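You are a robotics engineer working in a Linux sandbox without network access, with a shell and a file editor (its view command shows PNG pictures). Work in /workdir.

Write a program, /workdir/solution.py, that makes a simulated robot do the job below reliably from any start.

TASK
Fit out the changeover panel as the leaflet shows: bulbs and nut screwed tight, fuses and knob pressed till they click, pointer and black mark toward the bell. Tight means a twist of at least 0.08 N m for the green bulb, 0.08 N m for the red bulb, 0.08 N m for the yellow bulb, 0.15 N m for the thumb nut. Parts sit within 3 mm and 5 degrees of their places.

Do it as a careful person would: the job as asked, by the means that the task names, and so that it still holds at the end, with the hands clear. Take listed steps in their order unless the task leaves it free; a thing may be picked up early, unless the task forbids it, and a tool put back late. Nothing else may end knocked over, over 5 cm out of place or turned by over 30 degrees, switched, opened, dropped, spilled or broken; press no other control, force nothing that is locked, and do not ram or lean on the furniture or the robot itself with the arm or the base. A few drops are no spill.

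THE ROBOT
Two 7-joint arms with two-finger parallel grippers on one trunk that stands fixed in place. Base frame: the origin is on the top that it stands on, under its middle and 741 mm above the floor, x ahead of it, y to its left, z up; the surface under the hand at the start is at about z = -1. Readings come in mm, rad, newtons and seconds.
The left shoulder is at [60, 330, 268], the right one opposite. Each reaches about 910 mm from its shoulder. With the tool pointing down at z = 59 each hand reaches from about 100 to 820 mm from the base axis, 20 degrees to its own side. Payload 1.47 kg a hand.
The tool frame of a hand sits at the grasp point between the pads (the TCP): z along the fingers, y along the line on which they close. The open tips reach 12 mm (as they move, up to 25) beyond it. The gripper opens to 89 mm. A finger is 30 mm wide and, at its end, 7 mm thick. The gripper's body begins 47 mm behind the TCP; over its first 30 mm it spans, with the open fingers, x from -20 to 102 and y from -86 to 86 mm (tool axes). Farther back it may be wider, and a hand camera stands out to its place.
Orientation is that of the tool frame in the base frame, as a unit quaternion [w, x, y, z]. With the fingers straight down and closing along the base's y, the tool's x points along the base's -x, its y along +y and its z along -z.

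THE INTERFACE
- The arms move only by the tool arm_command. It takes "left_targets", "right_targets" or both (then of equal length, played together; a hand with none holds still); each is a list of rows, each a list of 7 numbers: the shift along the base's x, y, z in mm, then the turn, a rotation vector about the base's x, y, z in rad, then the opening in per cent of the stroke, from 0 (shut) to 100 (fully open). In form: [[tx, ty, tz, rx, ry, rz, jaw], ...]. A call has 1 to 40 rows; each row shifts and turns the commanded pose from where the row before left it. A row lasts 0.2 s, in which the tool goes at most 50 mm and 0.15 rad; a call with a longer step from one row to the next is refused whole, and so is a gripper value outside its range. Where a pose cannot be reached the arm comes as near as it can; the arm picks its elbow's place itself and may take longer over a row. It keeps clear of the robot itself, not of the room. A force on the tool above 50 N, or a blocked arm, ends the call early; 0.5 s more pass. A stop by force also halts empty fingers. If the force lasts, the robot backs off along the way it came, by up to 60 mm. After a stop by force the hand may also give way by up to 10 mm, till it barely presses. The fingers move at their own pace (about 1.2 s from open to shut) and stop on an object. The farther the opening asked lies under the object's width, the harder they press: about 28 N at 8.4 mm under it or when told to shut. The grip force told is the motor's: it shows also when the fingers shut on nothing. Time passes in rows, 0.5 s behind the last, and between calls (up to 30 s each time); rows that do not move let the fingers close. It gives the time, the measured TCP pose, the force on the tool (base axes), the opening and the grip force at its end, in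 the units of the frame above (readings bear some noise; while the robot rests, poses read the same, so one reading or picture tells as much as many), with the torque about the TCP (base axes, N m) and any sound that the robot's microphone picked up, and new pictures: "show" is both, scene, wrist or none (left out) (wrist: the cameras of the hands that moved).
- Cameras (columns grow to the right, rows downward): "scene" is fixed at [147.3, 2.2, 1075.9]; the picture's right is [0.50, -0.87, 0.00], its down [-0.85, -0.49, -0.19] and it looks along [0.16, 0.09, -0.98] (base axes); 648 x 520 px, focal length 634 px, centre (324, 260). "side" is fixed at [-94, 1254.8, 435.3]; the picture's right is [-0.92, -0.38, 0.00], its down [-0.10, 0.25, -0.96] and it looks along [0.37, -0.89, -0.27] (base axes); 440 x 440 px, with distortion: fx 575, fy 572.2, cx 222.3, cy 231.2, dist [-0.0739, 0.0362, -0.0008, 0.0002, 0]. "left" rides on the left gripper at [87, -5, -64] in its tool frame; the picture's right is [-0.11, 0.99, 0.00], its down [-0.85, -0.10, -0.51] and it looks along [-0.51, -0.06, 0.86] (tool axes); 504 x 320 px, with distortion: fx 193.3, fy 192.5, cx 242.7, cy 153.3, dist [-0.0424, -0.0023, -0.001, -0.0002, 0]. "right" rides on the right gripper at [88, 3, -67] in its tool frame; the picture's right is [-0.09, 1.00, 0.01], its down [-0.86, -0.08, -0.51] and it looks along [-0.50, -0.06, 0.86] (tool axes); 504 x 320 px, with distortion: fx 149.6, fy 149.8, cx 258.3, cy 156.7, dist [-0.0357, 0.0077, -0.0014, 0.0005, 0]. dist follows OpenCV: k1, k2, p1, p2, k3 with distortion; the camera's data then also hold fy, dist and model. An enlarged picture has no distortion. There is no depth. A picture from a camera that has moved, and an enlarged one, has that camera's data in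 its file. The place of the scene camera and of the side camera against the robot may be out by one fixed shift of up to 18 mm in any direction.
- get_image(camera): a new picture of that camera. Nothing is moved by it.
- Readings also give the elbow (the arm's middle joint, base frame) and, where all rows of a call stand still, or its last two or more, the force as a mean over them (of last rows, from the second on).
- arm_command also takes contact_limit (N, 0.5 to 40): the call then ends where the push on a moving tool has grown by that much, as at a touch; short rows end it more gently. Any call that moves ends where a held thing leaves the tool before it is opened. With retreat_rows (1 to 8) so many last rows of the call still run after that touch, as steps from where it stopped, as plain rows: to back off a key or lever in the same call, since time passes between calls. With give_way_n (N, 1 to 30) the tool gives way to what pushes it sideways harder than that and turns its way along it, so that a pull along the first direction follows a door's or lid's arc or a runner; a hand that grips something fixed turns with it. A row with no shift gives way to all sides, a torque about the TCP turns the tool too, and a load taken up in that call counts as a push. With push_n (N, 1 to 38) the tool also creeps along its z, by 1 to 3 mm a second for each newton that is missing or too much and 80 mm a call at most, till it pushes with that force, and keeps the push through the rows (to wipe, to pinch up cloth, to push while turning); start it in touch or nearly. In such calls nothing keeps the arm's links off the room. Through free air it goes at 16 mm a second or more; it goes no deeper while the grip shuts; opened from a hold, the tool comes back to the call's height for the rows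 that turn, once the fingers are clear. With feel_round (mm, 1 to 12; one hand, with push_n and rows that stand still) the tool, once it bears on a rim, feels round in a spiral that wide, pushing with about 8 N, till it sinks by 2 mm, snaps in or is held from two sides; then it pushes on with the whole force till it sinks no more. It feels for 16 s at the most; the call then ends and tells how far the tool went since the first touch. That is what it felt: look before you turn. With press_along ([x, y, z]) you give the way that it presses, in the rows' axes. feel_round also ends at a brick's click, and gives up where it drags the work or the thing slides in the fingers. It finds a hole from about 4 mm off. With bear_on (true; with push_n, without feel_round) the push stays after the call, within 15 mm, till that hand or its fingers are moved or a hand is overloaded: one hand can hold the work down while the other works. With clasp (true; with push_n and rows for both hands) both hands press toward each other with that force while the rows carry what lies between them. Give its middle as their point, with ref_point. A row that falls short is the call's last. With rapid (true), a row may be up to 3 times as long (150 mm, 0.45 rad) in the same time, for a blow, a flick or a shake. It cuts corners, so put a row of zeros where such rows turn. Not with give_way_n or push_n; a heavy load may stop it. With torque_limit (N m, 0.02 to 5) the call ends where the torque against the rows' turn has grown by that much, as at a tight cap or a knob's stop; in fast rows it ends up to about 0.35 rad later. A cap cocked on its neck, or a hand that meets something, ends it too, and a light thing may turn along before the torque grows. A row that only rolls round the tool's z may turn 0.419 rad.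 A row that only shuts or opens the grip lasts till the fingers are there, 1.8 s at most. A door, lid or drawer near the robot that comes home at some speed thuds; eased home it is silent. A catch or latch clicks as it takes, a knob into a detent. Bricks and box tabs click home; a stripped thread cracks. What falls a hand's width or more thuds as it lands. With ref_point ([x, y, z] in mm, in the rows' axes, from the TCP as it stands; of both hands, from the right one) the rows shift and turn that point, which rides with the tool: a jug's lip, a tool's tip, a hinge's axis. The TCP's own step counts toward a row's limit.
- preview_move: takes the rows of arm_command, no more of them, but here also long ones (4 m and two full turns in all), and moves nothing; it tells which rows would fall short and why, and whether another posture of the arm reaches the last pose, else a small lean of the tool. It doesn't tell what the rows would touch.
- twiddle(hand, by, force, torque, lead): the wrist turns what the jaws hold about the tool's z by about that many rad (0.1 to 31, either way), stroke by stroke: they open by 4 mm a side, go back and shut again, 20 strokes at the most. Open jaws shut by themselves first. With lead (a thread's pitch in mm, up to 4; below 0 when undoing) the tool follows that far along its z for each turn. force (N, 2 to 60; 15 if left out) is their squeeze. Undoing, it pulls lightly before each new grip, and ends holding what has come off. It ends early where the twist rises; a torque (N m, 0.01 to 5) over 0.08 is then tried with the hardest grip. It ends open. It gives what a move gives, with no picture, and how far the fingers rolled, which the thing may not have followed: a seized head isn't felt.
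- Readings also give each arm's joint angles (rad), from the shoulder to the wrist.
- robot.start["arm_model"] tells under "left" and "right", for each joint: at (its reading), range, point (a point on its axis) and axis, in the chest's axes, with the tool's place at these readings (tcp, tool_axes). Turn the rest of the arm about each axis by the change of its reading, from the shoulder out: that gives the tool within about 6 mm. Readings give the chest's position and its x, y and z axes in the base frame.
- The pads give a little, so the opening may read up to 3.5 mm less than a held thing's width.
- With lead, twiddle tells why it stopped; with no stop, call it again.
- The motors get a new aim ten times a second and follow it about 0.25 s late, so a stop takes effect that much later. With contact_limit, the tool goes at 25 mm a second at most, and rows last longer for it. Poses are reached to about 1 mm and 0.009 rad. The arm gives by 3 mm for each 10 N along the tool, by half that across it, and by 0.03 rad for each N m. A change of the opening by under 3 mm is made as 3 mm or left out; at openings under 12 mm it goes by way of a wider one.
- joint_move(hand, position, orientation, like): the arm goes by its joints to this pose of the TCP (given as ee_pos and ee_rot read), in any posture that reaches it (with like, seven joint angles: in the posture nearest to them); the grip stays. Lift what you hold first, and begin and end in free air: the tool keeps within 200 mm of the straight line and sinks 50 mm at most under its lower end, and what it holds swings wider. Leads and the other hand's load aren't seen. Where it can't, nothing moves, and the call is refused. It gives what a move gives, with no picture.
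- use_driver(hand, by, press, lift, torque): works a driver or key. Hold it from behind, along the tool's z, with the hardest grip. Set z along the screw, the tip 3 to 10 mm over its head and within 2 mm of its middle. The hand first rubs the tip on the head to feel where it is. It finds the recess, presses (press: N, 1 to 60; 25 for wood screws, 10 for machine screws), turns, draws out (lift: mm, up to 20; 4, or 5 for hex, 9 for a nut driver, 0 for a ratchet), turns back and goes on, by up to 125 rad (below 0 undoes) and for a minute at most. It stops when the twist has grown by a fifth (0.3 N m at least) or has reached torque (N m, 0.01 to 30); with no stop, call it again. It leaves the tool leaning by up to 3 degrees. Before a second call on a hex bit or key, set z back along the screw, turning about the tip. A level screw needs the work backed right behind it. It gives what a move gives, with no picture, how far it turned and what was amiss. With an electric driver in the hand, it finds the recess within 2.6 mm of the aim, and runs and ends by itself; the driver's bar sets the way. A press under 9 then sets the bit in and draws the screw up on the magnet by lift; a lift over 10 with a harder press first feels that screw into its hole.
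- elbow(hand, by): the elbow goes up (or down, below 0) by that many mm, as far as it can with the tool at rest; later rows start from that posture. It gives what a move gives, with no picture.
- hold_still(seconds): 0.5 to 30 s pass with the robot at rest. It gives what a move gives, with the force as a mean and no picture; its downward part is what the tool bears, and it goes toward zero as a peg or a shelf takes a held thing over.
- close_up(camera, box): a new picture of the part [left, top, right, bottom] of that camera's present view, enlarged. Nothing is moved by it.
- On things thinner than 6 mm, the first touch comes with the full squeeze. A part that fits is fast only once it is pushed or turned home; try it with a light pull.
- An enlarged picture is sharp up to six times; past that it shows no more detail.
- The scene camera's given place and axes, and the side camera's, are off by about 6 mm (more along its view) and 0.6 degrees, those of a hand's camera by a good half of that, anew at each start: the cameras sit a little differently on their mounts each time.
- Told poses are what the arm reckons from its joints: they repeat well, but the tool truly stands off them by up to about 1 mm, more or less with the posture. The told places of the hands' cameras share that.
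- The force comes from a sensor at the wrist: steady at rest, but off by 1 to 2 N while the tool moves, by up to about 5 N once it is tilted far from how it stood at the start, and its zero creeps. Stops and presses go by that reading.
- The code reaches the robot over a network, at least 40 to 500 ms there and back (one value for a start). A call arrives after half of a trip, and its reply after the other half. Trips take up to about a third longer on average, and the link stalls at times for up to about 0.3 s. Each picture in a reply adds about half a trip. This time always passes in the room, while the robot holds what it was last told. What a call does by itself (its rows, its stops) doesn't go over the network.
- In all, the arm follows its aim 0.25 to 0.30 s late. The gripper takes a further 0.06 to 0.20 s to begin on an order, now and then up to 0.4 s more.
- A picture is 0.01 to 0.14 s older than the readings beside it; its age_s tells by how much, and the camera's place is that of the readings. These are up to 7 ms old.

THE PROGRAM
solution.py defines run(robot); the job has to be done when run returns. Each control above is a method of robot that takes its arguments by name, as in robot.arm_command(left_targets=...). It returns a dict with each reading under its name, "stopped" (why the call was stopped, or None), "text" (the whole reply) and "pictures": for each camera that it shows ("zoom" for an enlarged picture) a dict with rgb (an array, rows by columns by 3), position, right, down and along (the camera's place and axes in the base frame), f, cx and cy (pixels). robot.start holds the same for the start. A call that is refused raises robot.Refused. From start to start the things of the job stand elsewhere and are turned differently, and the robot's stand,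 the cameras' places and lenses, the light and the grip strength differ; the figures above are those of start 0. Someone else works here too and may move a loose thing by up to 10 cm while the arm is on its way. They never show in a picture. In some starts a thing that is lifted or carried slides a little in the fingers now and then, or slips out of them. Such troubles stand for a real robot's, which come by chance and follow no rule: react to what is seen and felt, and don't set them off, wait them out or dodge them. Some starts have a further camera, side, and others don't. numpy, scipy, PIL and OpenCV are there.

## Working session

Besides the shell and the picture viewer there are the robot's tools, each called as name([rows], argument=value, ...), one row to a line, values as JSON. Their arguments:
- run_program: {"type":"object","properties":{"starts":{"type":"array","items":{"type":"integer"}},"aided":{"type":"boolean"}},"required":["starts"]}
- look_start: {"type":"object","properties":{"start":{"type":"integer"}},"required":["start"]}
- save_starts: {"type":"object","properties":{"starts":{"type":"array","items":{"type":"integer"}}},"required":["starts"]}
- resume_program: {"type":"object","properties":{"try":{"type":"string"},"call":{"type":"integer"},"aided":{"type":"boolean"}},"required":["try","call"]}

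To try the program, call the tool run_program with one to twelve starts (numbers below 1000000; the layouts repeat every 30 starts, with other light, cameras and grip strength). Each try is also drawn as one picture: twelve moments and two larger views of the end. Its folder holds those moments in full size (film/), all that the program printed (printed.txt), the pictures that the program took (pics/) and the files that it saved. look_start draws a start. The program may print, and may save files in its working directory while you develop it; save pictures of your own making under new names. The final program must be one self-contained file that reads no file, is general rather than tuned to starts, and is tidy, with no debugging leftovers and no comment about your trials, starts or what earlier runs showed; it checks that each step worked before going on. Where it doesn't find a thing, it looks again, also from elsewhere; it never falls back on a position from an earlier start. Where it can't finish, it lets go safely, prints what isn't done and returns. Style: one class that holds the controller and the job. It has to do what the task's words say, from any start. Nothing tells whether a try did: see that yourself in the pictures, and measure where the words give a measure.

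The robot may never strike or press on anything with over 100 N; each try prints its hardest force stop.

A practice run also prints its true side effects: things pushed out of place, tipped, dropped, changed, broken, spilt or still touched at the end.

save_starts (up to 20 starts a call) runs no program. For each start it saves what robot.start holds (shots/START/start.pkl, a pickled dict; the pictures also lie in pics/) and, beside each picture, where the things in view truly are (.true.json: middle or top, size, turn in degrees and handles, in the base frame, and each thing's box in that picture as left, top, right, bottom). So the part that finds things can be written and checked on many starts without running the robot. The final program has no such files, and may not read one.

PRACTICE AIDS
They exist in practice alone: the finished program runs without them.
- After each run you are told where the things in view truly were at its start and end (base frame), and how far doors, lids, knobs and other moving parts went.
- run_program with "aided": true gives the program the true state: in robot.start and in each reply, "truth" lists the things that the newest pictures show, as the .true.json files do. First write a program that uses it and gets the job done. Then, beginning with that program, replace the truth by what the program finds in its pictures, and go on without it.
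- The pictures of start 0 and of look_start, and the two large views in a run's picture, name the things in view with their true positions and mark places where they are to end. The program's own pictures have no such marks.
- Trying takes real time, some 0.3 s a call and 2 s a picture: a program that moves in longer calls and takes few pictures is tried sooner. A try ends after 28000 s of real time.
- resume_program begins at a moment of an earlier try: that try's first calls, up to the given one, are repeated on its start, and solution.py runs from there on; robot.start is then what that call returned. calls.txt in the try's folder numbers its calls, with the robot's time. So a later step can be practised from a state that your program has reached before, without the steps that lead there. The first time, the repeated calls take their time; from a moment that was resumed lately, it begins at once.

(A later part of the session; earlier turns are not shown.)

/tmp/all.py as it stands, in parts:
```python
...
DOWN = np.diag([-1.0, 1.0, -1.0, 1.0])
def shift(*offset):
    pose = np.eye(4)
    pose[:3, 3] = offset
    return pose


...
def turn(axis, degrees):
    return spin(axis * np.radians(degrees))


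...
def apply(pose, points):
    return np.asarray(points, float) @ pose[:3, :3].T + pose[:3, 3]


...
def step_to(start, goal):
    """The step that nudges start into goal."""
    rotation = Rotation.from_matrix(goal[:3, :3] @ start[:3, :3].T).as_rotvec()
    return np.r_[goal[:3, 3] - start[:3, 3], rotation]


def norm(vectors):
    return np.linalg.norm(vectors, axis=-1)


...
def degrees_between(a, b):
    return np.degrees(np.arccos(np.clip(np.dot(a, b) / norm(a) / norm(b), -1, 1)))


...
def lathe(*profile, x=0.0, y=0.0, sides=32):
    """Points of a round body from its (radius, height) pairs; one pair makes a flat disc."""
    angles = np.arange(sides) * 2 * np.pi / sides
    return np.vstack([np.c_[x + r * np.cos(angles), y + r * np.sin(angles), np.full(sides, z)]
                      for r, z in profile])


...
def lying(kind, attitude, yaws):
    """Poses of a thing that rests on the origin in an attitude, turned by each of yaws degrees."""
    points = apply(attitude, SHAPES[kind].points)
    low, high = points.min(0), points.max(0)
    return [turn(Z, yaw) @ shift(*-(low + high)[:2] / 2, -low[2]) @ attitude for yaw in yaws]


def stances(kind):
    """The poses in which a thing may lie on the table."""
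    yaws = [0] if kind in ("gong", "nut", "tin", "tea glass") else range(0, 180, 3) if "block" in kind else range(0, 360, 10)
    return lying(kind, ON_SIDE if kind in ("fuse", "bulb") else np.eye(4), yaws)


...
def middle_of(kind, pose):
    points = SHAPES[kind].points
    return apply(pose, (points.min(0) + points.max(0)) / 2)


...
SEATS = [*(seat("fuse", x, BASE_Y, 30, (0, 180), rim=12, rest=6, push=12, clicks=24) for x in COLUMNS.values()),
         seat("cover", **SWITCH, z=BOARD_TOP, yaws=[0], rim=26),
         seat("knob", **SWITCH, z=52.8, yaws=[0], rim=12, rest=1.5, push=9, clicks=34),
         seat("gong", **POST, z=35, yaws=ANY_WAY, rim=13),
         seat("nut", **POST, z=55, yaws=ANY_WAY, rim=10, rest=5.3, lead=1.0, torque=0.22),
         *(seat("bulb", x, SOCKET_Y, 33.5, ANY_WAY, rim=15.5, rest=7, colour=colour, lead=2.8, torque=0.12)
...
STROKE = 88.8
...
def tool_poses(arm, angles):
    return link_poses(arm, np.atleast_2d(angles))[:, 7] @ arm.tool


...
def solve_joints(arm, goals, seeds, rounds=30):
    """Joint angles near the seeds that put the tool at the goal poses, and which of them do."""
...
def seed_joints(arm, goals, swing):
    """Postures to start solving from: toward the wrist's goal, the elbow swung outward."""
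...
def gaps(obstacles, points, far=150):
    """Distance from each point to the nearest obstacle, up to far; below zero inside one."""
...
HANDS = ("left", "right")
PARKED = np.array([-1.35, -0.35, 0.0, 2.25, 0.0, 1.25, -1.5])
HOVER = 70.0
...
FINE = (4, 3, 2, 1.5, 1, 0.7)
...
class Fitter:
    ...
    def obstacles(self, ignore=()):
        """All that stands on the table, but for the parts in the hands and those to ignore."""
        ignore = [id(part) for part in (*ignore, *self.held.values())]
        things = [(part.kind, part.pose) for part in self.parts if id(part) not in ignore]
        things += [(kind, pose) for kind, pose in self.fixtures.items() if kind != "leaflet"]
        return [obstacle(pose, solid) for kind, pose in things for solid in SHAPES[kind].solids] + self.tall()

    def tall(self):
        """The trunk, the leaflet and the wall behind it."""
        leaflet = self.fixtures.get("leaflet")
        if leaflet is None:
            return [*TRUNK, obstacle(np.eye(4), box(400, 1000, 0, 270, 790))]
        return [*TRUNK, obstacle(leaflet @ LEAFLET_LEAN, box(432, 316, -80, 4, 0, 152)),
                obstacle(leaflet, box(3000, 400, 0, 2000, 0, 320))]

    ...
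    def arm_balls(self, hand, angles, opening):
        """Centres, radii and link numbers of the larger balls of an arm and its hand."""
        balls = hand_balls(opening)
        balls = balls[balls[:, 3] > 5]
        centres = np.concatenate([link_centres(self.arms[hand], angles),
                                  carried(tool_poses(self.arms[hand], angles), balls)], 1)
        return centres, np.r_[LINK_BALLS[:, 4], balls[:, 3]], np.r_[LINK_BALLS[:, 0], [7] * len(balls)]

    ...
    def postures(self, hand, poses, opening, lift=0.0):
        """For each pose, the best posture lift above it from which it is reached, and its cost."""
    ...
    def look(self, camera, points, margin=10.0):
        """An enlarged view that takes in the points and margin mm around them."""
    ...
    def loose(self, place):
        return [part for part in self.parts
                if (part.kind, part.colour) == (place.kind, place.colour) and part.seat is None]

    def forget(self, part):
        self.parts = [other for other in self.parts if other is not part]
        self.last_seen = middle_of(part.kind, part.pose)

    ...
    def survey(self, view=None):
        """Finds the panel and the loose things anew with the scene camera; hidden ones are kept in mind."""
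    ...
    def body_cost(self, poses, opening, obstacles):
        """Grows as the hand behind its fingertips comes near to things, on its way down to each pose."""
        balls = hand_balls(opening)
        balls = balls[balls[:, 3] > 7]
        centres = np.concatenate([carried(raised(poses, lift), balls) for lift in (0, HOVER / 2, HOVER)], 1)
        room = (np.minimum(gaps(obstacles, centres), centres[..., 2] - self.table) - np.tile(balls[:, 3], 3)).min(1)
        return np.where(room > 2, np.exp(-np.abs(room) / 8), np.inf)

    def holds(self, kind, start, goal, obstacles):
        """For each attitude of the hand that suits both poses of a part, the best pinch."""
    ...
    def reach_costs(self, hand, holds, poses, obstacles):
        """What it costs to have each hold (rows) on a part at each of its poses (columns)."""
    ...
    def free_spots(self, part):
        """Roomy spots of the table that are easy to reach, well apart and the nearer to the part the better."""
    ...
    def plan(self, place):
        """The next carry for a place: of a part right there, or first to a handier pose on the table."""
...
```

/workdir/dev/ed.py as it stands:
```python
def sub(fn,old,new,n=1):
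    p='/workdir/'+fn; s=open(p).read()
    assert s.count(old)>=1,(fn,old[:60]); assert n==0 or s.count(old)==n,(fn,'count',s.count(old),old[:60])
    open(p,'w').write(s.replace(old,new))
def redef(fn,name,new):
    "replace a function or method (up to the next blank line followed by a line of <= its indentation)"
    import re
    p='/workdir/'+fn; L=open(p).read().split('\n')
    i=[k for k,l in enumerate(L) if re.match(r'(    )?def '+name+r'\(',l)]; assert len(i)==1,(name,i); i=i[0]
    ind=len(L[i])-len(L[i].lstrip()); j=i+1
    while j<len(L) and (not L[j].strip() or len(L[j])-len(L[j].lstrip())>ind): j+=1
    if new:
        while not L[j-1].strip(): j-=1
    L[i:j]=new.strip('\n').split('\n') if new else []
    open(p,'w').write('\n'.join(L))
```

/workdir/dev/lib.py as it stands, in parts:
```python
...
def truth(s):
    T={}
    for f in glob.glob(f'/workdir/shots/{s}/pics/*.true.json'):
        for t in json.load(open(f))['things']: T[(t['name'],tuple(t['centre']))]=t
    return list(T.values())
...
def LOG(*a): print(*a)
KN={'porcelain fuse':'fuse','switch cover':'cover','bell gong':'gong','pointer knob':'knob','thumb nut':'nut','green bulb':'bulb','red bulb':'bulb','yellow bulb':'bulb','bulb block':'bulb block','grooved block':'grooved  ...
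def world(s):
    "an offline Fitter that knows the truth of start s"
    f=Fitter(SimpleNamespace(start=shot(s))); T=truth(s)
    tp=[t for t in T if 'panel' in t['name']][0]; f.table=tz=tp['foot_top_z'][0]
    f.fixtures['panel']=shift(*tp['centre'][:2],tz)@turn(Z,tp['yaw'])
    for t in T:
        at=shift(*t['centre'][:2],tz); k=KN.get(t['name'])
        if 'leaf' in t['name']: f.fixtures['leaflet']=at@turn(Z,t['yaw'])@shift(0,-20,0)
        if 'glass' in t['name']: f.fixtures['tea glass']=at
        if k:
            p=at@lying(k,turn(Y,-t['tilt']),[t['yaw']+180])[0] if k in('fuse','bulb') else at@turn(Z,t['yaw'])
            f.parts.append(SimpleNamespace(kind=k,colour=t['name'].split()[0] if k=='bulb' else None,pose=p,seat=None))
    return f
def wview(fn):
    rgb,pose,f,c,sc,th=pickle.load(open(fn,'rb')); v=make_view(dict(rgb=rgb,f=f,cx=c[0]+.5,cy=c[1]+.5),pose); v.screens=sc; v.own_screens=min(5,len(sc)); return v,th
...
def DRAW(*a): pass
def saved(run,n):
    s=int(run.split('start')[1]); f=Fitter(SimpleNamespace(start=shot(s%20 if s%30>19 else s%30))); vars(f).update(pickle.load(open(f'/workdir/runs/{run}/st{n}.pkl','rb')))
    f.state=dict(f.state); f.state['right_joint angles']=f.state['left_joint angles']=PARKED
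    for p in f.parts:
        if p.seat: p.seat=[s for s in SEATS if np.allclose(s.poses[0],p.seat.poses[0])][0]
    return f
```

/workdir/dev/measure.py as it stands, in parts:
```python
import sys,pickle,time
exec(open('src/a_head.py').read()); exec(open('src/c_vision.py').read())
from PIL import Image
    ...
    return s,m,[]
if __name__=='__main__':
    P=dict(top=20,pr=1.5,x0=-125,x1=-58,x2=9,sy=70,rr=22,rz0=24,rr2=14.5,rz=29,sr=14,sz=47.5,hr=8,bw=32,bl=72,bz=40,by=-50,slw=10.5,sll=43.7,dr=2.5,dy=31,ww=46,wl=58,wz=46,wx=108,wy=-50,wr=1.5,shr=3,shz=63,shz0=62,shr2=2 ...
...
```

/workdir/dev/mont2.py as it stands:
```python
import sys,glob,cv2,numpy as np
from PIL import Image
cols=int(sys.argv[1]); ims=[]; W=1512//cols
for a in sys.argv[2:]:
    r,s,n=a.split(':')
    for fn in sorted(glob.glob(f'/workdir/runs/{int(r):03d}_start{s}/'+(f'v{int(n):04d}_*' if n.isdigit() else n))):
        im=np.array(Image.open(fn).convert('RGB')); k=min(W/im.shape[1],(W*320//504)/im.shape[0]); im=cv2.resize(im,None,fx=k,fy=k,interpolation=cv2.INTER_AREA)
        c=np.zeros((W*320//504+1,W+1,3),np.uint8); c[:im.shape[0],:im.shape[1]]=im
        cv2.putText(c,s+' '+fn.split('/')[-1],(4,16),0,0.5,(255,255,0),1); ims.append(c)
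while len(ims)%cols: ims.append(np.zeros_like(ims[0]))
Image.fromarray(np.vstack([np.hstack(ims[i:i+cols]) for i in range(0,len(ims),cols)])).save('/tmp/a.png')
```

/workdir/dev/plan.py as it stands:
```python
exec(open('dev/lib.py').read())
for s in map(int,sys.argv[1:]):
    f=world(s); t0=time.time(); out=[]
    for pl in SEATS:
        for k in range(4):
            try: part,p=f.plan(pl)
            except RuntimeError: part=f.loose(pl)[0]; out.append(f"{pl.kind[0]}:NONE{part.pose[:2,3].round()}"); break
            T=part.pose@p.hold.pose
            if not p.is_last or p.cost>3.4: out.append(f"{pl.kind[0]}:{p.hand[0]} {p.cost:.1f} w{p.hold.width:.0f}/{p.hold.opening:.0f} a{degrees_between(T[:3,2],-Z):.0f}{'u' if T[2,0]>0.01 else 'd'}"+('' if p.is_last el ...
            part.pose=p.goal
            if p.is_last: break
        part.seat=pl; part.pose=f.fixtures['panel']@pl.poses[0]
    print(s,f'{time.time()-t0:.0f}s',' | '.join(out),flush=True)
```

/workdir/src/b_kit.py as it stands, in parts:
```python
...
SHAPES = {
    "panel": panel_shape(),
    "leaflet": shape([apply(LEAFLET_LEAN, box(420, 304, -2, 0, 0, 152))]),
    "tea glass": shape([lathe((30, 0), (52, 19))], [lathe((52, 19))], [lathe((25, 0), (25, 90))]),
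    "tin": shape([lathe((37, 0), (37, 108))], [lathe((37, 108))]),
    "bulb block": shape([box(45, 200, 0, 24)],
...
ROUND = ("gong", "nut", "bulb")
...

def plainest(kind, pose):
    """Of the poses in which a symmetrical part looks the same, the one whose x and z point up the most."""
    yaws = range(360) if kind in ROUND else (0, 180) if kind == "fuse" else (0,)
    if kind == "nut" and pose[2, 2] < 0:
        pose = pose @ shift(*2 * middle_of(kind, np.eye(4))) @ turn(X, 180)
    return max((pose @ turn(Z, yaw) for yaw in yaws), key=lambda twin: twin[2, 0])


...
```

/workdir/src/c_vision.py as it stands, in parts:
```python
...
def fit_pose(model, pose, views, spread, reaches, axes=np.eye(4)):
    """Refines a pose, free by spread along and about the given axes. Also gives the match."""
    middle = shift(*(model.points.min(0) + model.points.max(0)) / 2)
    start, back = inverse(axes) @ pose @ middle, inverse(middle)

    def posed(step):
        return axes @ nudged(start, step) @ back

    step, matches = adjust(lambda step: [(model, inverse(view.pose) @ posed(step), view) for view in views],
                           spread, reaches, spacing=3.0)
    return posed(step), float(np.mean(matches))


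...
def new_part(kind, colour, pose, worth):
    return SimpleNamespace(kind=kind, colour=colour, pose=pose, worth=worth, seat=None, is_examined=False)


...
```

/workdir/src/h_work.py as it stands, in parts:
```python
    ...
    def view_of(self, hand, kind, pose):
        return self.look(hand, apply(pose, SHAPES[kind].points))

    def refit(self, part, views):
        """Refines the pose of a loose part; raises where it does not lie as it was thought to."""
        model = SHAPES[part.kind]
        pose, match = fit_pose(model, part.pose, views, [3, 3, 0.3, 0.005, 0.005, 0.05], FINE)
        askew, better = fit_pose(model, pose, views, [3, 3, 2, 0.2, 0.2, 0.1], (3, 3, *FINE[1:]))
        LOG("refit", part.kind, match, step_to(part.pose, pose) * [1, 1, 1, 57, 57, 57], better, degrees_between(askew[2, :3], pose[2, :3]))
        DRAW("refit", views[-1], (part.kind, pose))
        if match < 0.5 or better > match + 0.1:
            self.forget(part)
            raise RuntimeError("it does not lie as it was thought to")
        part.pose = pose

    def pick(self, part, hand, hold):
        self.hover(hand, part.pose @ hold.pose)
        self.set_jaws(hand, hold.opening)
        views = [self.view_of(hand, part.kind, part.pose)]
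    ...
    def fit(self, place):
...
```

View /tmp/a.png

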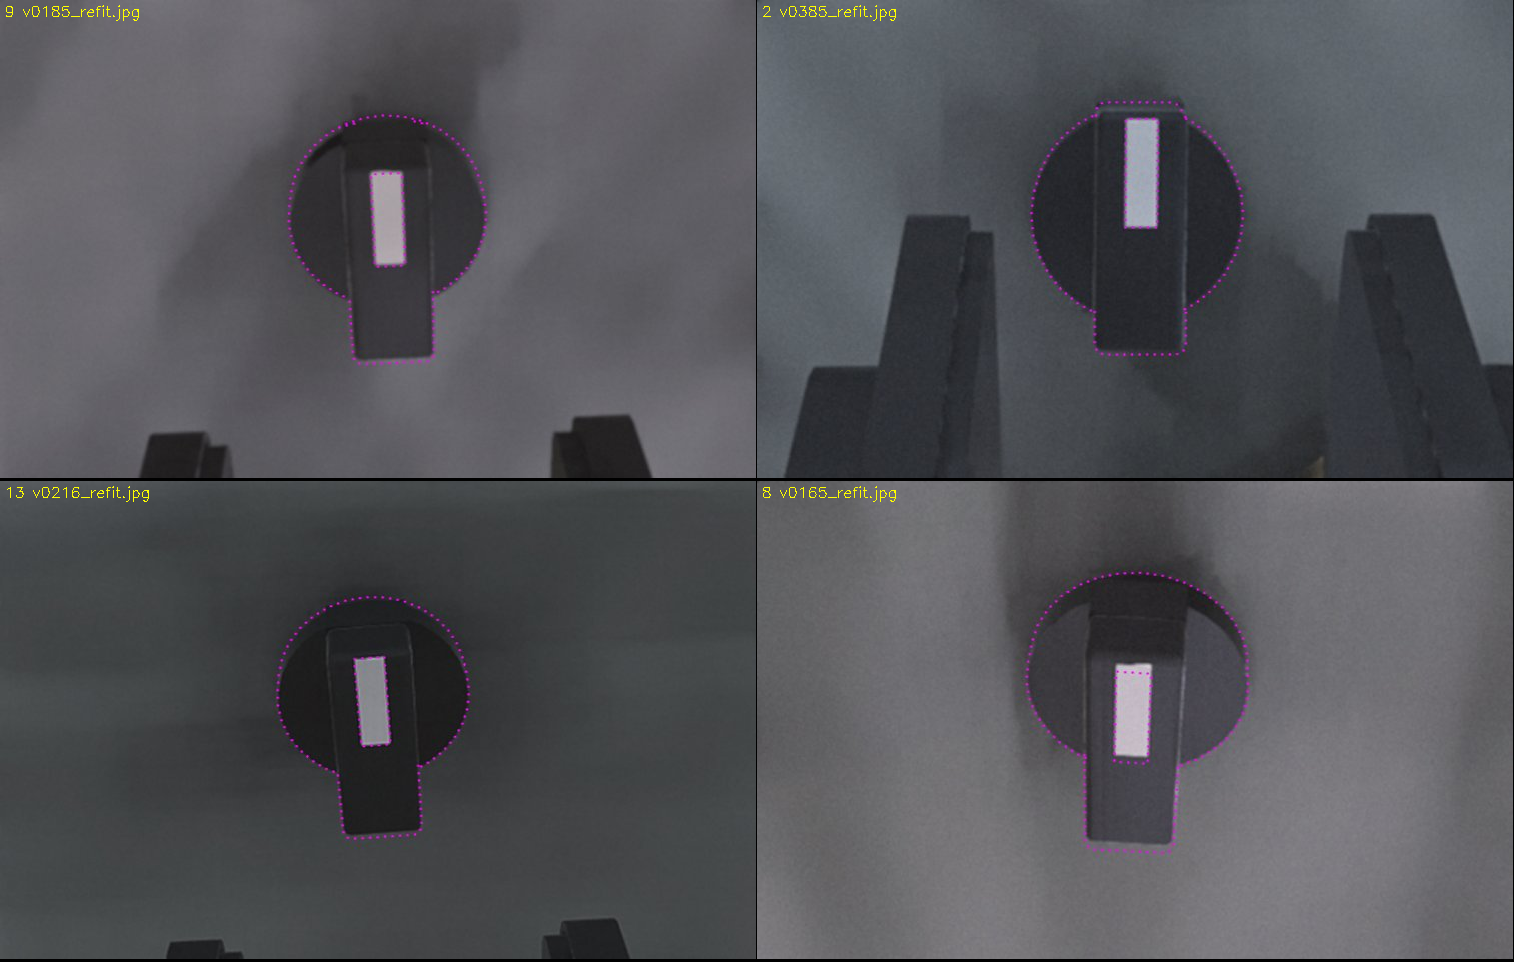

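```bash
cd /workdir && cat > /tmp/e.py <<'E'
exec(open('dev/ed.py').read())
sub('src/b_kit.py','''def plainest(kind, pose):''','''def skew(kind, a, b):
    """By how many degrees two poses of a part differ; a round part's turn about its axis does not count."""
    return degrees_between(a[:3, 2], b[:3, 2]) if kind in ROUND else np.degrees(norm(step_to(a, b)[3:]))


def plainest(kind, pose):''')
sub('src/c_vision.py','"""Refines a pose, free by spread along and about the given axes. Also gives the match."""','"""Refines a pose, free by spread along and about the given axes. Also gives the mean match."""')
redef('src/h_work.py','refit','''
    def refit(self, part, views):
        """Refines the pose of a loose part; raises where it does not lie about as it was thought to."""
        model, slips = SHAPES[part.kind], lathe((0, 0), sides=1) if views[1:] else lathe((0, 0), (9, 0), sides=6)[5:]
        pose, _ = max((fit_pose(model, shift(*slip) @ part.pose, views, [3, 3, 0.7, 0.008, 0.008, 0.05], FINE)
                       for slip in slips), key=lambda fit: fit[1] - 0.004 * norm((fit[0] - part.pose)[:3, 3]))
        _, match = fit_pose(model, pose, views[-1:], [1, 1, 1, 0, 0, 0], FINE[2:])
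        askew, better = fit_pose(model, pose, views[-1:], [3, 3, 2, 0.2, 0.2, 0.1], (3, 3, *FINE[1:]))
        LOG("refit", part.kind, match, step_to(part.pose, pose) * [1, 1, 1, 57, 57, 57], better, skew(part.kind, askew, pose))
        DRAW("refit", views[-1], (part.kind, pose))
        if match < 0.45 or better > match + 0.1 and skew(part.kind, askew, pose) > 6:
            self.forget(part)
            raise RuntimeError("it does not lie as it was thought to")
        part.pose = pose
''')
sub('src/h_work.py','return self.look(hand, apply(pose, SHAPES[kind].points))','return self.look(hand, apply(pose, SHAPES[kind].points), 12)')
sub('dev/lib.py',"f.parts.append(SimpleNamespace(kind=k,colour=t['name'].split()[0] if k=='bulb' else None,pose=p,seat=None))","f.parts.append(new_part(k,t['name'].split()[0] if k=='bulb' else None,p,1))")
sub('dev/plan.py','part,p=f.plan(pl)','p=f.plan(pl); part=p.part')
E
python3 /tmp/e.py; cat > dev/t.py <<'E'
exec(open('dev/lib.py').read())
f=world(0); f.forget=lambda p:None
for a in '0:229 13:438 3:270 3:448 5:239 5:360 8:193 8:462 2:245 9:185 3:163 9:617 16:128 8:165 2:385'.split():
    s,n=map(int,a.split(':')); v,th=wview(f'runs/022_start{s}/w{n:04d}_refit.pkl'); p=new_part(th[0][0],None,th[0][1],1); print(a,end=' '); t=time.time()
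    try: f.refit(p,[v])
    except RuntimeError: print('   REJECT')
print(time.time()-t)
E
python3 dev/t.py; timeout 500 python3 dev/plan.py 2 6
```

```text
0:229 refit knob 0.05939433416962289 [-10.16   2.11   0.13   0.01  -0.01   0.37] 0.12103114495883077 11.011194032640137
   REJECT
13:438 refit bulb 0.8941200210531117 [ -0.34 -12.34   0.21   0.02  -0.01   2.92] 0.89534016181795 0.07421423432041614
3:270 refit gong 0.8071544956828274 [-6.1  -0.81 -0.71 -0.16 -0.13 -0.1 ] 0.7549687376336488 2.3776824216069246
3:448 refit bulb 0.051256931975921266 [ 0.04 -0.6   0.02 -0.   -0.    2.01] 0.06787871577994238 4.320914795345888
   REJECT
5:239 refit gong 0.848057233612657 [-5.25 -0.18 -0.42 -0.06 -0.24  0.01] 0.8521112394632121 0.3834203171519772
5:360 refit bulb 0.8305855437714998 [-8.48  0.02 -1.03  0.06  0.11  0.06] 0.8272200698779423 0.07450503626797256
8:193 refit knob 0.15558942318675975 [-7.33 -8.3  -0.03  0.03 -0.01  2.57] 0.15717380771316464 2.4491761714016493
   REJECT
8:462 refit bulb 0.8683924921176378 [ 5.99  9.98 -0.07 -0.01 -0.04  1.59] 0.8641341099065313 0.15053311713517084
2:245 refit cover 0.08439882827777738 [-1.62  0.26  0.09  0.07 -0.02 -0.04] 0.08970399894084564 4.817291183315317
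   REJECT
9:185 refit knob 0.6782183423873638 [-0.26  0.43 -0.56  0.53  0.27  0.1 ] 0.7776720980252604 1.8563927380191199
3:163 refit knob 0.7841907359409899 [-0.9  -1.05 -1.19 -0.25  0.29 -0.63] 0.7936457932597296 0.7596221387275783
9:617 refit bulb 0.8557638507795255 [ 0.77  0.96  0.27 -0.38  0.2  -0.45] 0.8682691663888199 0.6692218120375464
16:128 refit fuse 0.43091011675679053 [ 0.86 -2.87 -0.56  0.02 -0.19  0.15] 0.6847706839450722 24.515946349959567
   REJECT
8:165 refit knob 0.7774061733236707 [-0.02  0.6  -0.87 -0.01  0.05  0.02] 0.8537097568023171 2.1909151627518546
2:385 refit knob 0.7912258329065646 [ 0.16  0.3  -1.12  0.15 -0.23 -0.  ] 0.8336365741492179 1.1327479001228313
0.18550634384155273
2 31s f:l 4.4 w52/70 a30d [220 384]>[201 516] | f:l 5.0 w36/54 a30d [ 23 200]>[321 384] | k:r 2.5 w12/30 a15u [ 220 -265]>[ 350 -320] | b:l 3.4 w28/46 a30u [140 -53]>[ 470 -150]
6 51s f:r 3.3 w40/58 a0d [130 167]>[132 160] | f:l 4.8 w52/70 a0d [  59 -150]>[461 276] | k:NONE[ 169. -296.] | b:l 2.6 w28/46 a0d [ 183 -179]>[ 150 -190] | b:r 2.3 w28/46 a0d [431  77]>[485  54] | b:l 2.5 w28/46 a0d [ 467 -170]>[ 510 -230]
```

```bash
cd /workdir && python3 dev/mont2.py 2 '22:2:v004*survey*' '22:6:v004*survey*'; ls runs/022_start2/*survey.jpg runs/022_start6/*survey.jpg | head -30; python3 -c "
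from PIL import Image
import glob
a=[Image.open(sorted(glob.glob(f'/workdir/runs/022_start{s}/*survey.jpg'))[0]) for s in (2,6)]
print(a[0].size)
im=Image.new('RGB',(1900,762)); [im.paste(x.resize((950,762)),(950*i,0)) for i,x in enumerate(a)]; im.save('/tmp/a.png')"
```

```text
runs/022_start2/v0045_survey.jpg
runs/022_start2/v0073_survey.jpg
runs/022_start2/v0260_survey.jpg
runs/022_start2/v0397_survey.jpg
runs/022_start2/v0439_survey.jpg
runs/022_start2/v0596_survey.jpg
runs/022_start2/v0605_survey.jpg
runs/022_start2/v0614_survey.jpg
runs/022_start2/v0623_survey.jpg
runs/022_start2/v0632_survey.jpg
runs/022_start2/v0641_survey.jpg
runs/022_start6/v0044_survey.jpg
runs/022_start6/v0228_survey.jpg
runs/022_start6/v0237_survey.jpg
runs/022_start6/v0246_survey.jpg
runs/022_start6/v0255_survey.jpg
runs/022_start6/v0264_survey.jpg
runs/022_start6/v0273_survey.jpg
(2526, 2028)
```

View /tmp/a.png

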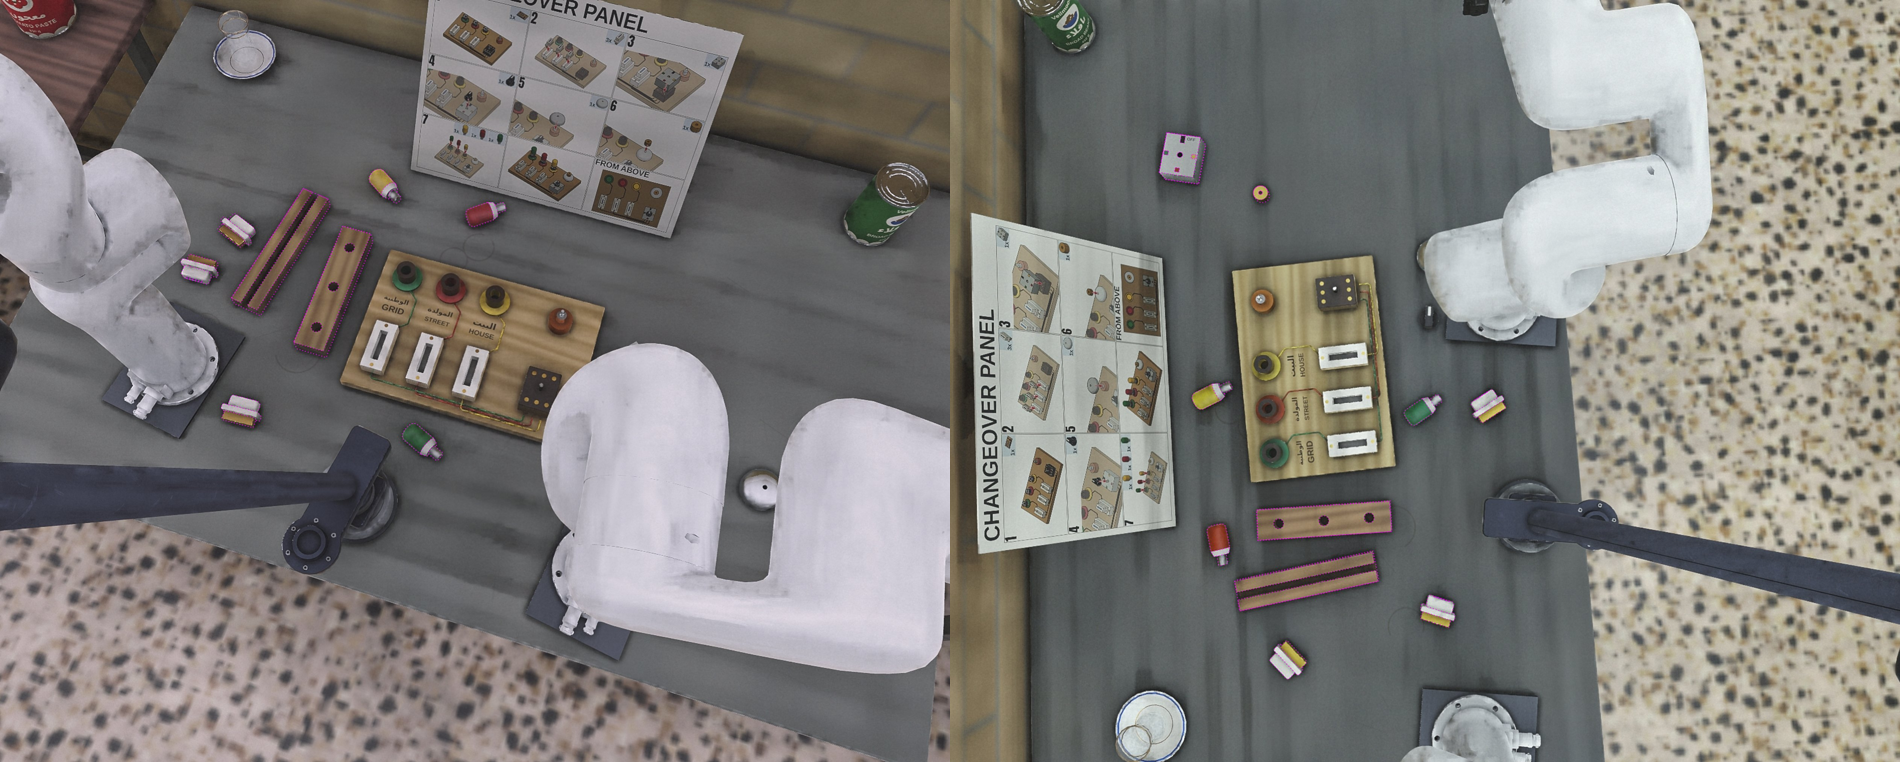

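```bash
cd /workdir && cat > dev/why.py <<'E'
exec(open('dev/lib.py').read())
def rooms(self,hand,angles,opening):
    centres, radii, links = self.arm_balls(hand, angles, opening)
    other = self.arm_balls(HANDS[hand == "left"], PARKED, STROKE)[0]
    def apart(mine, theirs, tc):
        return (norm(centres[:, mine, None] - tc[:, None, theirs]) - radii[mine, None] - radii[theirs]).min((1, 2))
    swung = (links > 1) & (links < 7)
    return np.array([(gaps(self.tall(), centres[:, swung])-radii[swung]).min(1),(centres[:, swung, 2] - self.table-radii[swung]).min(1),apart((links > 4) & (links < 7), links < 3, centres),apart(links == 7, links < 3, centres),apart(links == 7, (links > 2) & (links < 6), centres),apart(links > 2, radii > 20, other)]).T
def why(f,part):
    ob=f.obstacles([part]); goal=shift(*f.free_spots(part)[0])@lying(part.kind,stances(part.kind)[0],[0])[0]
    H=f.holds(part.kind,part.pose,goal,ob); print(part.kind,middle_of(part.kind,part.pose),len(H))
    for h in H:
        T=(part.pose@h.pose)[None]; bc=f.body_cost(T,h.opening,ob)[0]; s=f'w{h.width}/{h.opening} z{T[0,:3,2]} x{T[0,:3,0]} c{h.cost:.1f} body {bc:.1f}'
        if bc<np.inf:
            for hand in HANDS:
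                arm=f.arms[hand]; q,ok=solve_joints(arm,np.repeat(T,3,0),np.vstack([seed_joints(arm,T,w) for w in (0,.8,-.8)]))
                if ok.any():
                    R=rooms(f,hand,q[ok],h.opening); s+=f' {hand[0]}{R[(R-[5,70,26,22,-10,20]).min(1).argmax()].round().astype(int)} {f.postures(hand,T,STROKE,HOVER)[1][0]:.1f}'
            print(s)
if __name__=='__main__':
    f=saved('022_start2',596); print(f.arms['left'].limits); why(f,f.loose(SEATS[-3])[0])
    f=saved('022_start6',228); why(f,f.loose(SEATS[4])[0])
E
python3 dev/why.py
```

```text
[[-3.05 -2.02 -3.05 -0.05 -3.05 -1.66 -3.05]
 [ 3.05  2.06  3.05  3.16  3.05  3.11  3.05]]
bulb [110.72 -44.35  10.45] 72
w28/46 z[-0.09  0.54 -0.84] x[-0.34 -0.81 -0.48] c2.5 body 0.8 l[ 26 135 184 303  33  35] inf
w28/46 z[-0.09  0.54 -0.84] x[0.34 0.81 0.48] c2.5 body 0.8 l[ 91 135 184 277  33  35] inf
w28/46 z[ 0.17  0.69 -0.71] x[0.17 0.69 0.71] c0.9 body 0.5 l[ 44 108 198 291  33  13] inf
w28/46 z[-0.    0.73 -0.68] x[0.35 0.64 0.68] c3.0 body 0.3 l[ 69 108 205 303  33   4] inf
w28/46 z[ 0.35  0.64 -0.68] x[-0.    0.73  0.68] c3.0 body 0.5 l[ 84 108 202 244  33  29] inf
w28/46 z[ 0.21  0.84 -0.5 ] x[0.12 0.48 0.87] c1.3 body 0.4 l[ 12  69 216 285  33 -23] inf
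w28/46 z[ 0.09  0.87 -0.48] x[0.34 0.43 0.84] c3.4 body 0.6 l[-28  71 221 295  33 -33] inf
w28/46 z[ 0.34  0.81 -0.48] x[-0.09  0.54  0.84] c3.4 body 0.3 l[ 72  71 222 249  33 -11] inf
knob [ 168.82 -295.53    5.23] 36
w12/22 z[-0.01 -0.47 -0.88] x[ 0.    0.88 -0.47] c0.9 body 0.6 l[ 97 144 184 405  33  30] inf
w12/22 z[-0.    0.53 -0.85] x[-0.01 -0.85 -0.53] c1.0 body 0.1
w12/22 z[-0.01 -0.23 -0.97] x[ 0.01  0.97 -0.23] c0.6 body 0.0 l[ 82 159 202 430  33 -11] inf
w12/22 z[-0.    0.29 -0.96] x[-0.01 -0.96 -0.29] c0.6 body 0.1 l[ 41 156 234 413  33 -69] inf
w12/22 z[-0.01  0.03 -1.  ] x[0.01 1.   0.03] c0.4 body 0.1 l[ 72 162 222 430  33 -59] inf
w12/22 z[-0.01  0.03 -1.  ] x[-0.01 -1.   -0.03] c0.4 body 0.1 l[100 162 225 440  33 -59] inf
w12/22 z[-0.    0.29 -0.96] x[0.01 0.96 0.29] c0.6 body 0.1 l[ 60 156 235 384  33 -71] inf
w12/22 z[-0.01 -0.23 -0.97] x[-0.01 -0.97  0.23] c0.6 body 0.0 l[100 159 207 423  33 -10] inf
w12/22 z[-0.    0.53 -0.85] x[0.01 0.85 0.53] c1.0 body 0.1
w12/22 z[-0.01 -0.47 -0.88] x[-0.   -0.88  0.47] c0.9 body 0.1 l[ 98 143 184 406  33  30] inf
w12/22 z[ 0.    0.73 -0.69] x[0.01 0.69 0.73] c1.5 body 0.2
w12/22 z[-0.01 -0.69 -0.73] x[-0.   -0.73  0.69] c1.4 body 0.1 l[ 43 116 192 388  33  35] inf r[100 116  17  35  33 328] inf
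w32/50 z[ 0.25  0.03 -0.97] x[-0.97  0.01 -0.25] c2.3 body 0.0 l[100 154 225 440  33 -76] inf
w32/50 z[-0.01  0.03 -1.  ] x[ 1.   -0.01 -0.01] c2.1 body 0.0 l[100 156 224 446  33 -59] inf
w32/50 z[-0.01  0.03 -1.  ] x[-1.    0.01  0.01] c2.1 body 0.0 l[100 156 226 443  33 -59] inf
w32/50 z[ 0.25  0.03 -0.97] x[ 0.97 -0.01  0.25] c2.3 body 0.0 l[100 154 223 443  33 -76] inf
w32/50 z[-0.26  0.03 -0.96] x[-0.96 -0.    0.26] c2.4 body 0.0 l[100 153 229 446  33 -13] inf
w32/50 z[ 0.5   0.02 -0.87] x[ 0.87 -0.02  0.49] c2.6 body 0.1 l[ 23 138 221 444  33 -64] inf
w32/50 z[-0.5   0.03 -0.86] x[-0.86 -0.01  0.5 ] c2.7 body 0.1 l[100 137 231 448  33   7] inf r[100 137  84   7  33 525] inf
w32/50 z[ 0.7   0.02 -0.71] x[ 0.71 -0.03  0.7 ] c3.0 body 0.2 l[-45 110 220 445  33 -62] inf
```

```bash
cd /workdir && cat > dev/t.py <<'E'
exec(open('dev/lib.py').read())
f=world(6); a=f.arms['right']
for q in ([-1.35,-.35,0,2.25,0,1.25,-1.5],[-2.6,0,1.25,2.0,0,1.15,-1.5],[-2.6,0.15,1.25,2.0,0,1.15,-1.5],[-2.6,0.25,1.25,2.0,0,1.15,-1.5],[-2.6,0.25,1.5,2.0,0,1.15,-1.5],[-2.6,0.2,1.45,2.0,.2,1.1,-1.5],[-2.6,0.2,1.45,2.0,-.2,1.1,-1.5]):
    T=tool_poses(a,np.array(q))[0]; c,r,l=f.arm_balls('right',np.array(q),STROKE); c=c[0]
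    print(q,T[:3,3],T[:3,2],'elbow',c[12],'ext',(c-r[:,None]).min(0),(c+r[:,None]).max(0))
names={}
for s in range(20):
    for t in truth(s):
        if t['name'] not in KN: names.setdefault(t['name'],[]).append((s,t['centre'],t.get('size')))
for n,v in names.items():
    if 'panel' in n: continue
    print(n,v[0][2],[(s,*map(int,c)) for s,c,_ in v])
E
python3 dev/t.py; python3 -c "
from PIL import Image
import glob
im=Image.new('RGB',(1944,1248))
for s in range(20):
    im.paste(Image.open(glob.glob(f'/workdir/shots/{s}/pics/*scene.png')[0]).resize((388,312)),(388*(s%5),312*(s//5)))
im.save('/tmp/a.png')"
```

```text
[-1.35, -0.35, 0, 2.25, 0, 1.25, -1.5] [ 141.54 -692.89  276.35] [-0.    0.01 -1.  ] elbow [  48.69 -279.63  560.97] ext [ -68.35 -783.99  -12.1 ] [ 261.6  -215.45  652.78]
[-2.6, 0, 1.25, 2.0, 0, 1.15, -1.5] [ 163.01 -788.69  241.45] [-0.    0.01 -1.  ] elbow [  71.36 -380.73  560.9 ] ext [ -45.67 -879.79  -12.1 ] [ 283.07 -278.    641.13]
[-2.6, 0.15, 1.25, 2.0, 0, 1.15, -1.5] [ 167.82 -785.8   219.6 ] [ 0.13  0.09 -0.99] elbow [  34.   -403.2   555.16] ext [ -82.41 -881.46  -12.1 ] [ 277.56 -278.    629.54]
[-2.6, 0.25, 1.25, 2.0, 0, 1.15, -1.5] [ 172.56 -782.95  205.61] [ 0.21  0.14 -0.97] elbow [   9.68 -417.83  547.73] ext [-105.55 -881.42  -12.1 ] [ 274.59 -278.    617.88]
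[-2.6, 0.25, 1.5, 2.0, 0, 1.15, -1.5] [ 279.77 -745.04  234.06] [ 0.21  0.13 -0.97] elbow [  21.53 -413.64  550.88] ext [ -87.1  -838.85  -12.1 ] [ 375.28 -278.    628.07]
[-2.6, 0.2, 1.45, 2.0, 0.2, 1.1, -1.5] [ 294.98 -754.46  244.89] [ 0.35  0.13 -0.93] elbow [  31.43 -407.4   553.81] ext [ -79.55 -851.19  -12.1 ] [ 380.95 -278.    630.62]
[-2.6, 0.2, 1.45, 2.0, -0.2, 1.1, -1.5] [ 228.95 -783.82  230.35] [ 0.03 -0.01 -1.  ] elbow [  31.43 -407.4   553.81] ext [ -79.55 -867.58  -12.1 ] [ 338.87 -278.    630.62]
leaflet [420.0, 193.0, 265.0] [(0, 624, 162, 132), (1, 693, -96, 127), (2, 631, -9, 129), (3, 624, 98, 132), (4, 656, -45, 123), (5, 649, 69, 123), (6, 660, -141, 126), (7, 638, 44, 126), (8, 645, -199, 126), (9, 657, -46, 129), (10, 647, -270, 123), (11, 650, -101, 132), (12, 636, -104, 123), (13, 659, -101, 129), (14, 603, -110, 127), (15, 599, -108, 125), (16, 640, -99, 127), (17, 683, -58, 129), (18, 637, -25, 127), (19, 656, -53, 127)]
istikan tea glass [49.0, 49.0, 83.0] [(0, 571, 607, 44), (3, 659, 539, 45), (7, 555, 440, 39), (8, 625, 385, 39), (9, 675, 402, 42)]
broad beans tin [74.0, 74.0, 108.0] [(1, 801, -577, 48), (2, 730, -497, 50), (11, 736, -555, 53)]
blue-rimmed tea saucer [104.0, 104.0, 19.0] [(3, 659, 539, 9), (7, 555, 440, 3), (8, 625, 385, 3)]
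```

View /tmp/a.png

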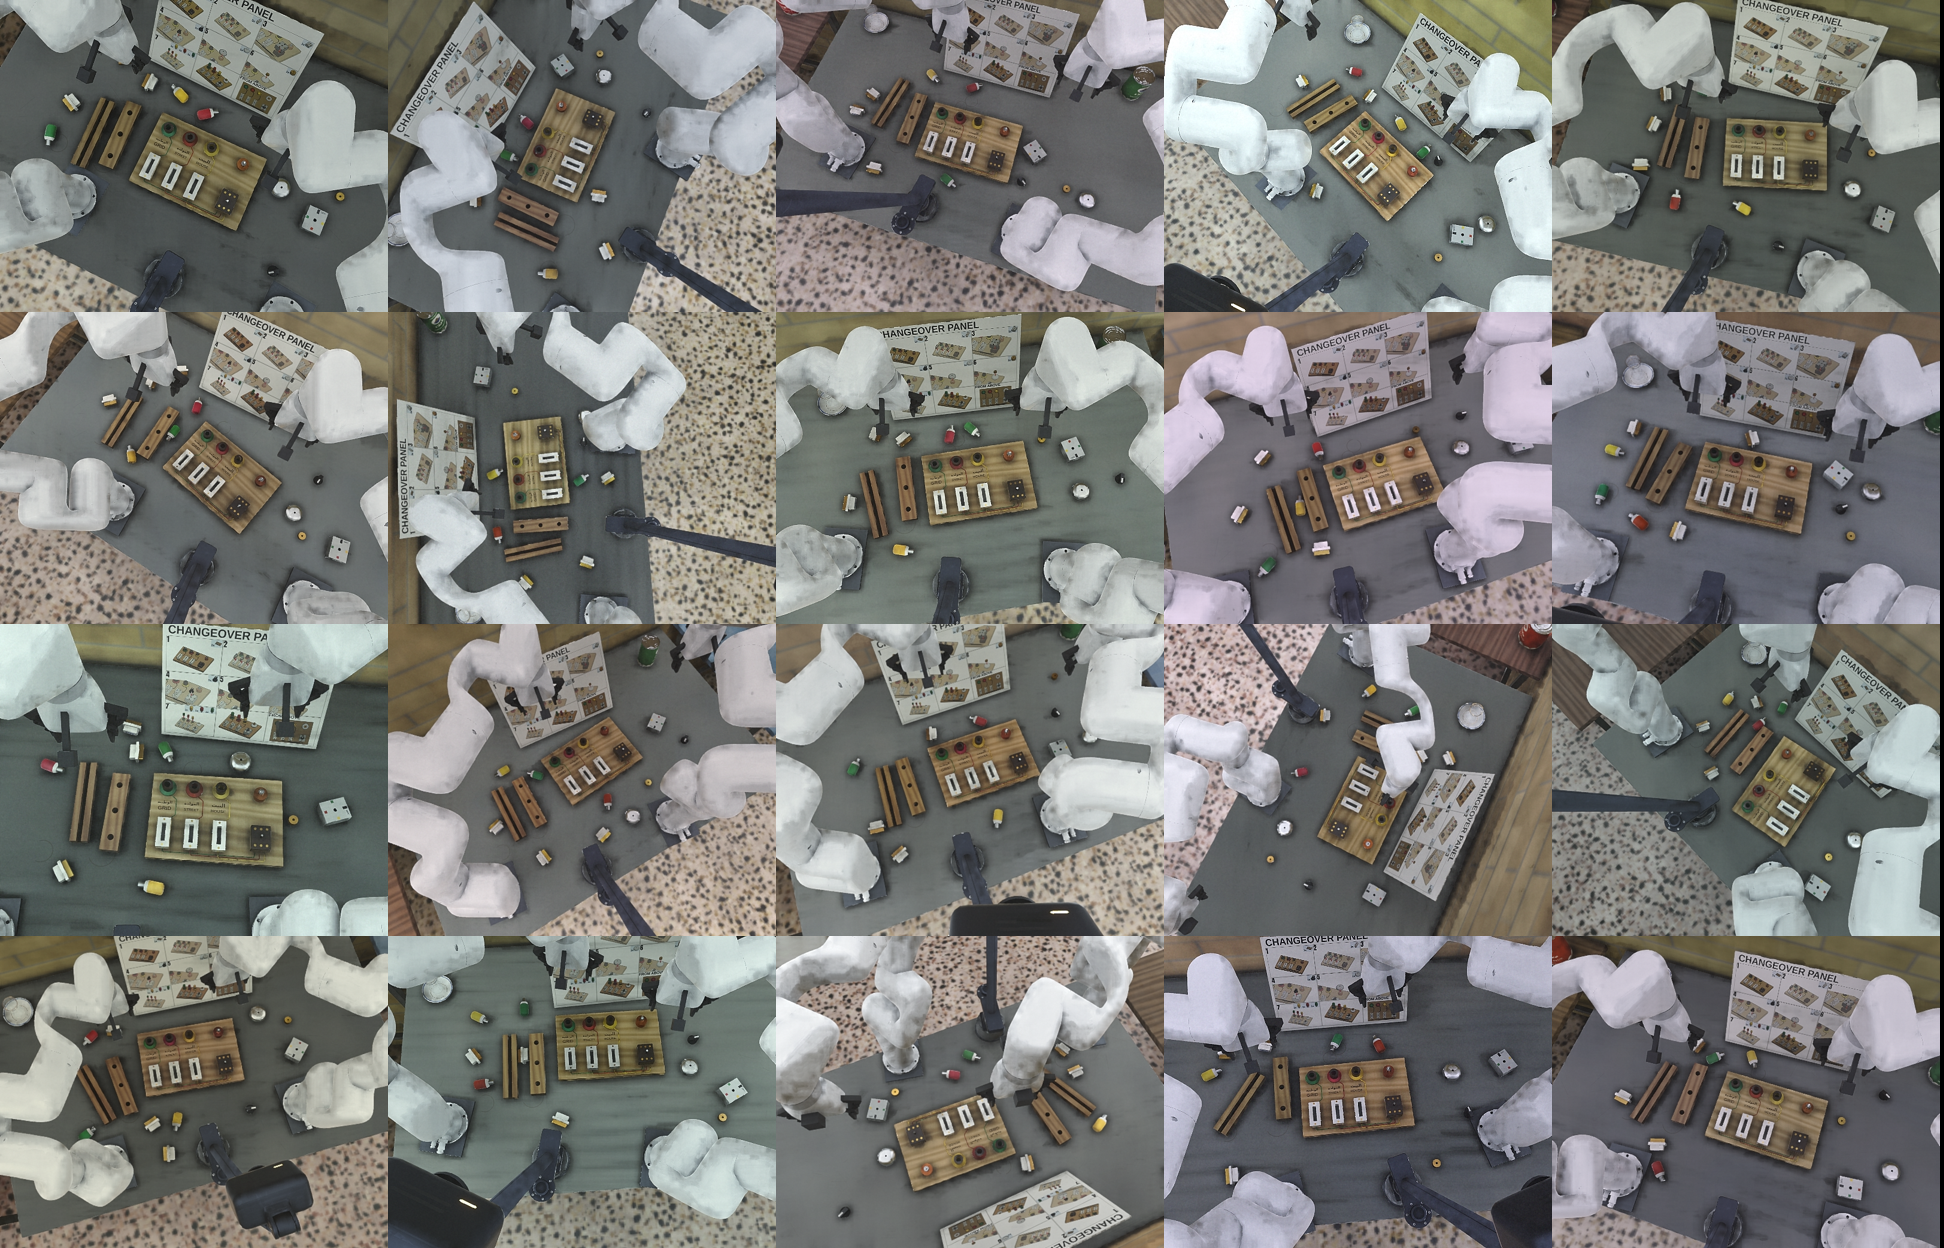

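```bash
cd /workdir && cat > dev/t.py <<'E'
exec(open('dev/lib.py').read())
f=world(6); a=f.arms['right']
for j2 in (0.08,):
  for xy,yaw in (((200,-710),90),((200,-710),0),((200,-710),-90),((200,-710),180),((230,-700),120)):
    G=shift(*xy,230)@turn(Z,yaw)@DOWN
    q,ok=solve_joints(a,G[None],[[-2.85,j2,1.65,2.15,0,1.1,-1.5]],60); q=q[0]
    c,r,l=f.arm_balls('right',q,STROKE); c=c[0]
    print(ok,q,'elbow',c[12],'ext',(c-r[:,None]).min(0),(c+r[:,None]).max(0))
E
python3 dev/t.py
cat > dev/reach.py <<'E'
exec(open('dev/lib.py').read())
import os
if os.environ.get('P'): PARKED[:]=eval(os.environ['P'])
def can(f,part):
    ob=f.obstacles([part]); goal=shift(*f.free_spots(part)[0])@lying(part.kind,stances(part.kind)[0],[0])[0]
    H=f.holds(part.kind,part.pose,goal,ob)
    return min([np.inf]+[(f.reach_costs(h,H,part.pose[None],ob)[:,0]+[x.cost for x in H]).min() for h in HANDS if H]),len(H)
rng=np.random.default_rng(1); n=[0,0]; bad=[0,0]; keep=[]
for s in range(int(sys.argv[1]),int(sys.argv[2])):
    f=world(s)
    for pl in SEATS:
        if not f.loose(pl): continue
        part=f.loose(pl)[0]; P0=part.pose; m=middle_of(part.kind,P0)*[1,1,0]
        for k in range(5):
            for _ in range(50 if k else 0):
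                an=rng.uniform(0,6.28); part.pose=shift(*(m+rng.uniform(40,100)*np.array([np.cos(an),np.sin(an),0])))@turn(Z,rng.uniform(0,360))@shift(*-m)@P0
                pts=apply(part.pose,SHAPES[part.kind].points); pts[:,2]=f.table+3
                if gaps(f.obstacles([part]),np.vstack([pts,pts.mean(0)])).min()>8 and pts[:,0].min()>-30: break
            else: part.pose=P0
            c,nh=can(f,part); n[k>0]+=1
            if c>5: bad[k>0]+=c==np.inf; print(s,k,part.kind,middle_of(part.kind,part.pose)[:2].round(),round(c,1),nh,flush=True); keep.append((s,k,pickle.dumps(f.parts),[p is part for p in f.parts].index(True)))
        part.seat=pl; part.pose=f.fixtures['panel']@pl.poses[0]
print(bad,n); pickle.dump(keep,open(f'/tmp/hard{sys.argv[1]}.pkl','wb'))
E
(timeout 550 python3 dev/reach.py 0 10 > /tmp/r0.txt &  timeout 550 python3 dev/reach.py 10 20 > /tmp/r1.txt; wait); cat /tmp/r0.txt /tmp/r1.txt
```

```text
[ True] [-2.97  0.67  1.99  2.22 -0.64  1.3   0.88] elbow [ -96.42 -404.64  509.79] ext [-188.13 -831.    -12.1 ] [ 291.4  -278.    592.93]
[ True] [-2.82  0.91  1.96  2.19 -0.83  1.46  2.6 ] elbow [-133.82 -444.6   462.45] ext [-208.96 -801.4   -12.1 ] [ 280.   -278.    552.53]
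[ True] [-2.96  0.69  1.98  2.22 -0.65  1.31 -2.25] elbow [ -99.78 -407.68  506.61] ext [-190.37 -790.    -12.1 ] [ 291.4  -278.    590.22]
[ True] [-2.97  0.67  1.99  2.22 -0.64  1.3  -0.69] elbow [ -96.41 -404.64  509.8 ] ext [-188.13 -801.4   -12.1 ] [ 321.   -278.    592.93]
[ True] [-2.97  0.57  2.02  2.23 -0.54  1.23  0.35] elbow [ -68.36 -399.26  527.28] ext [-163.2  -808.14  -12.1 ] [ 311.7  -278.    607.75]
4 2 bulb [ 81. -63.] inf 72
5 0 bulb [352. 279.] inf 6
6 0 knob [ 169. -296.] inf 36
[2, 1] [100, 400]
13 2 fuse [ 87. -20.] inf 30
[0, 1] [100, 400]
```

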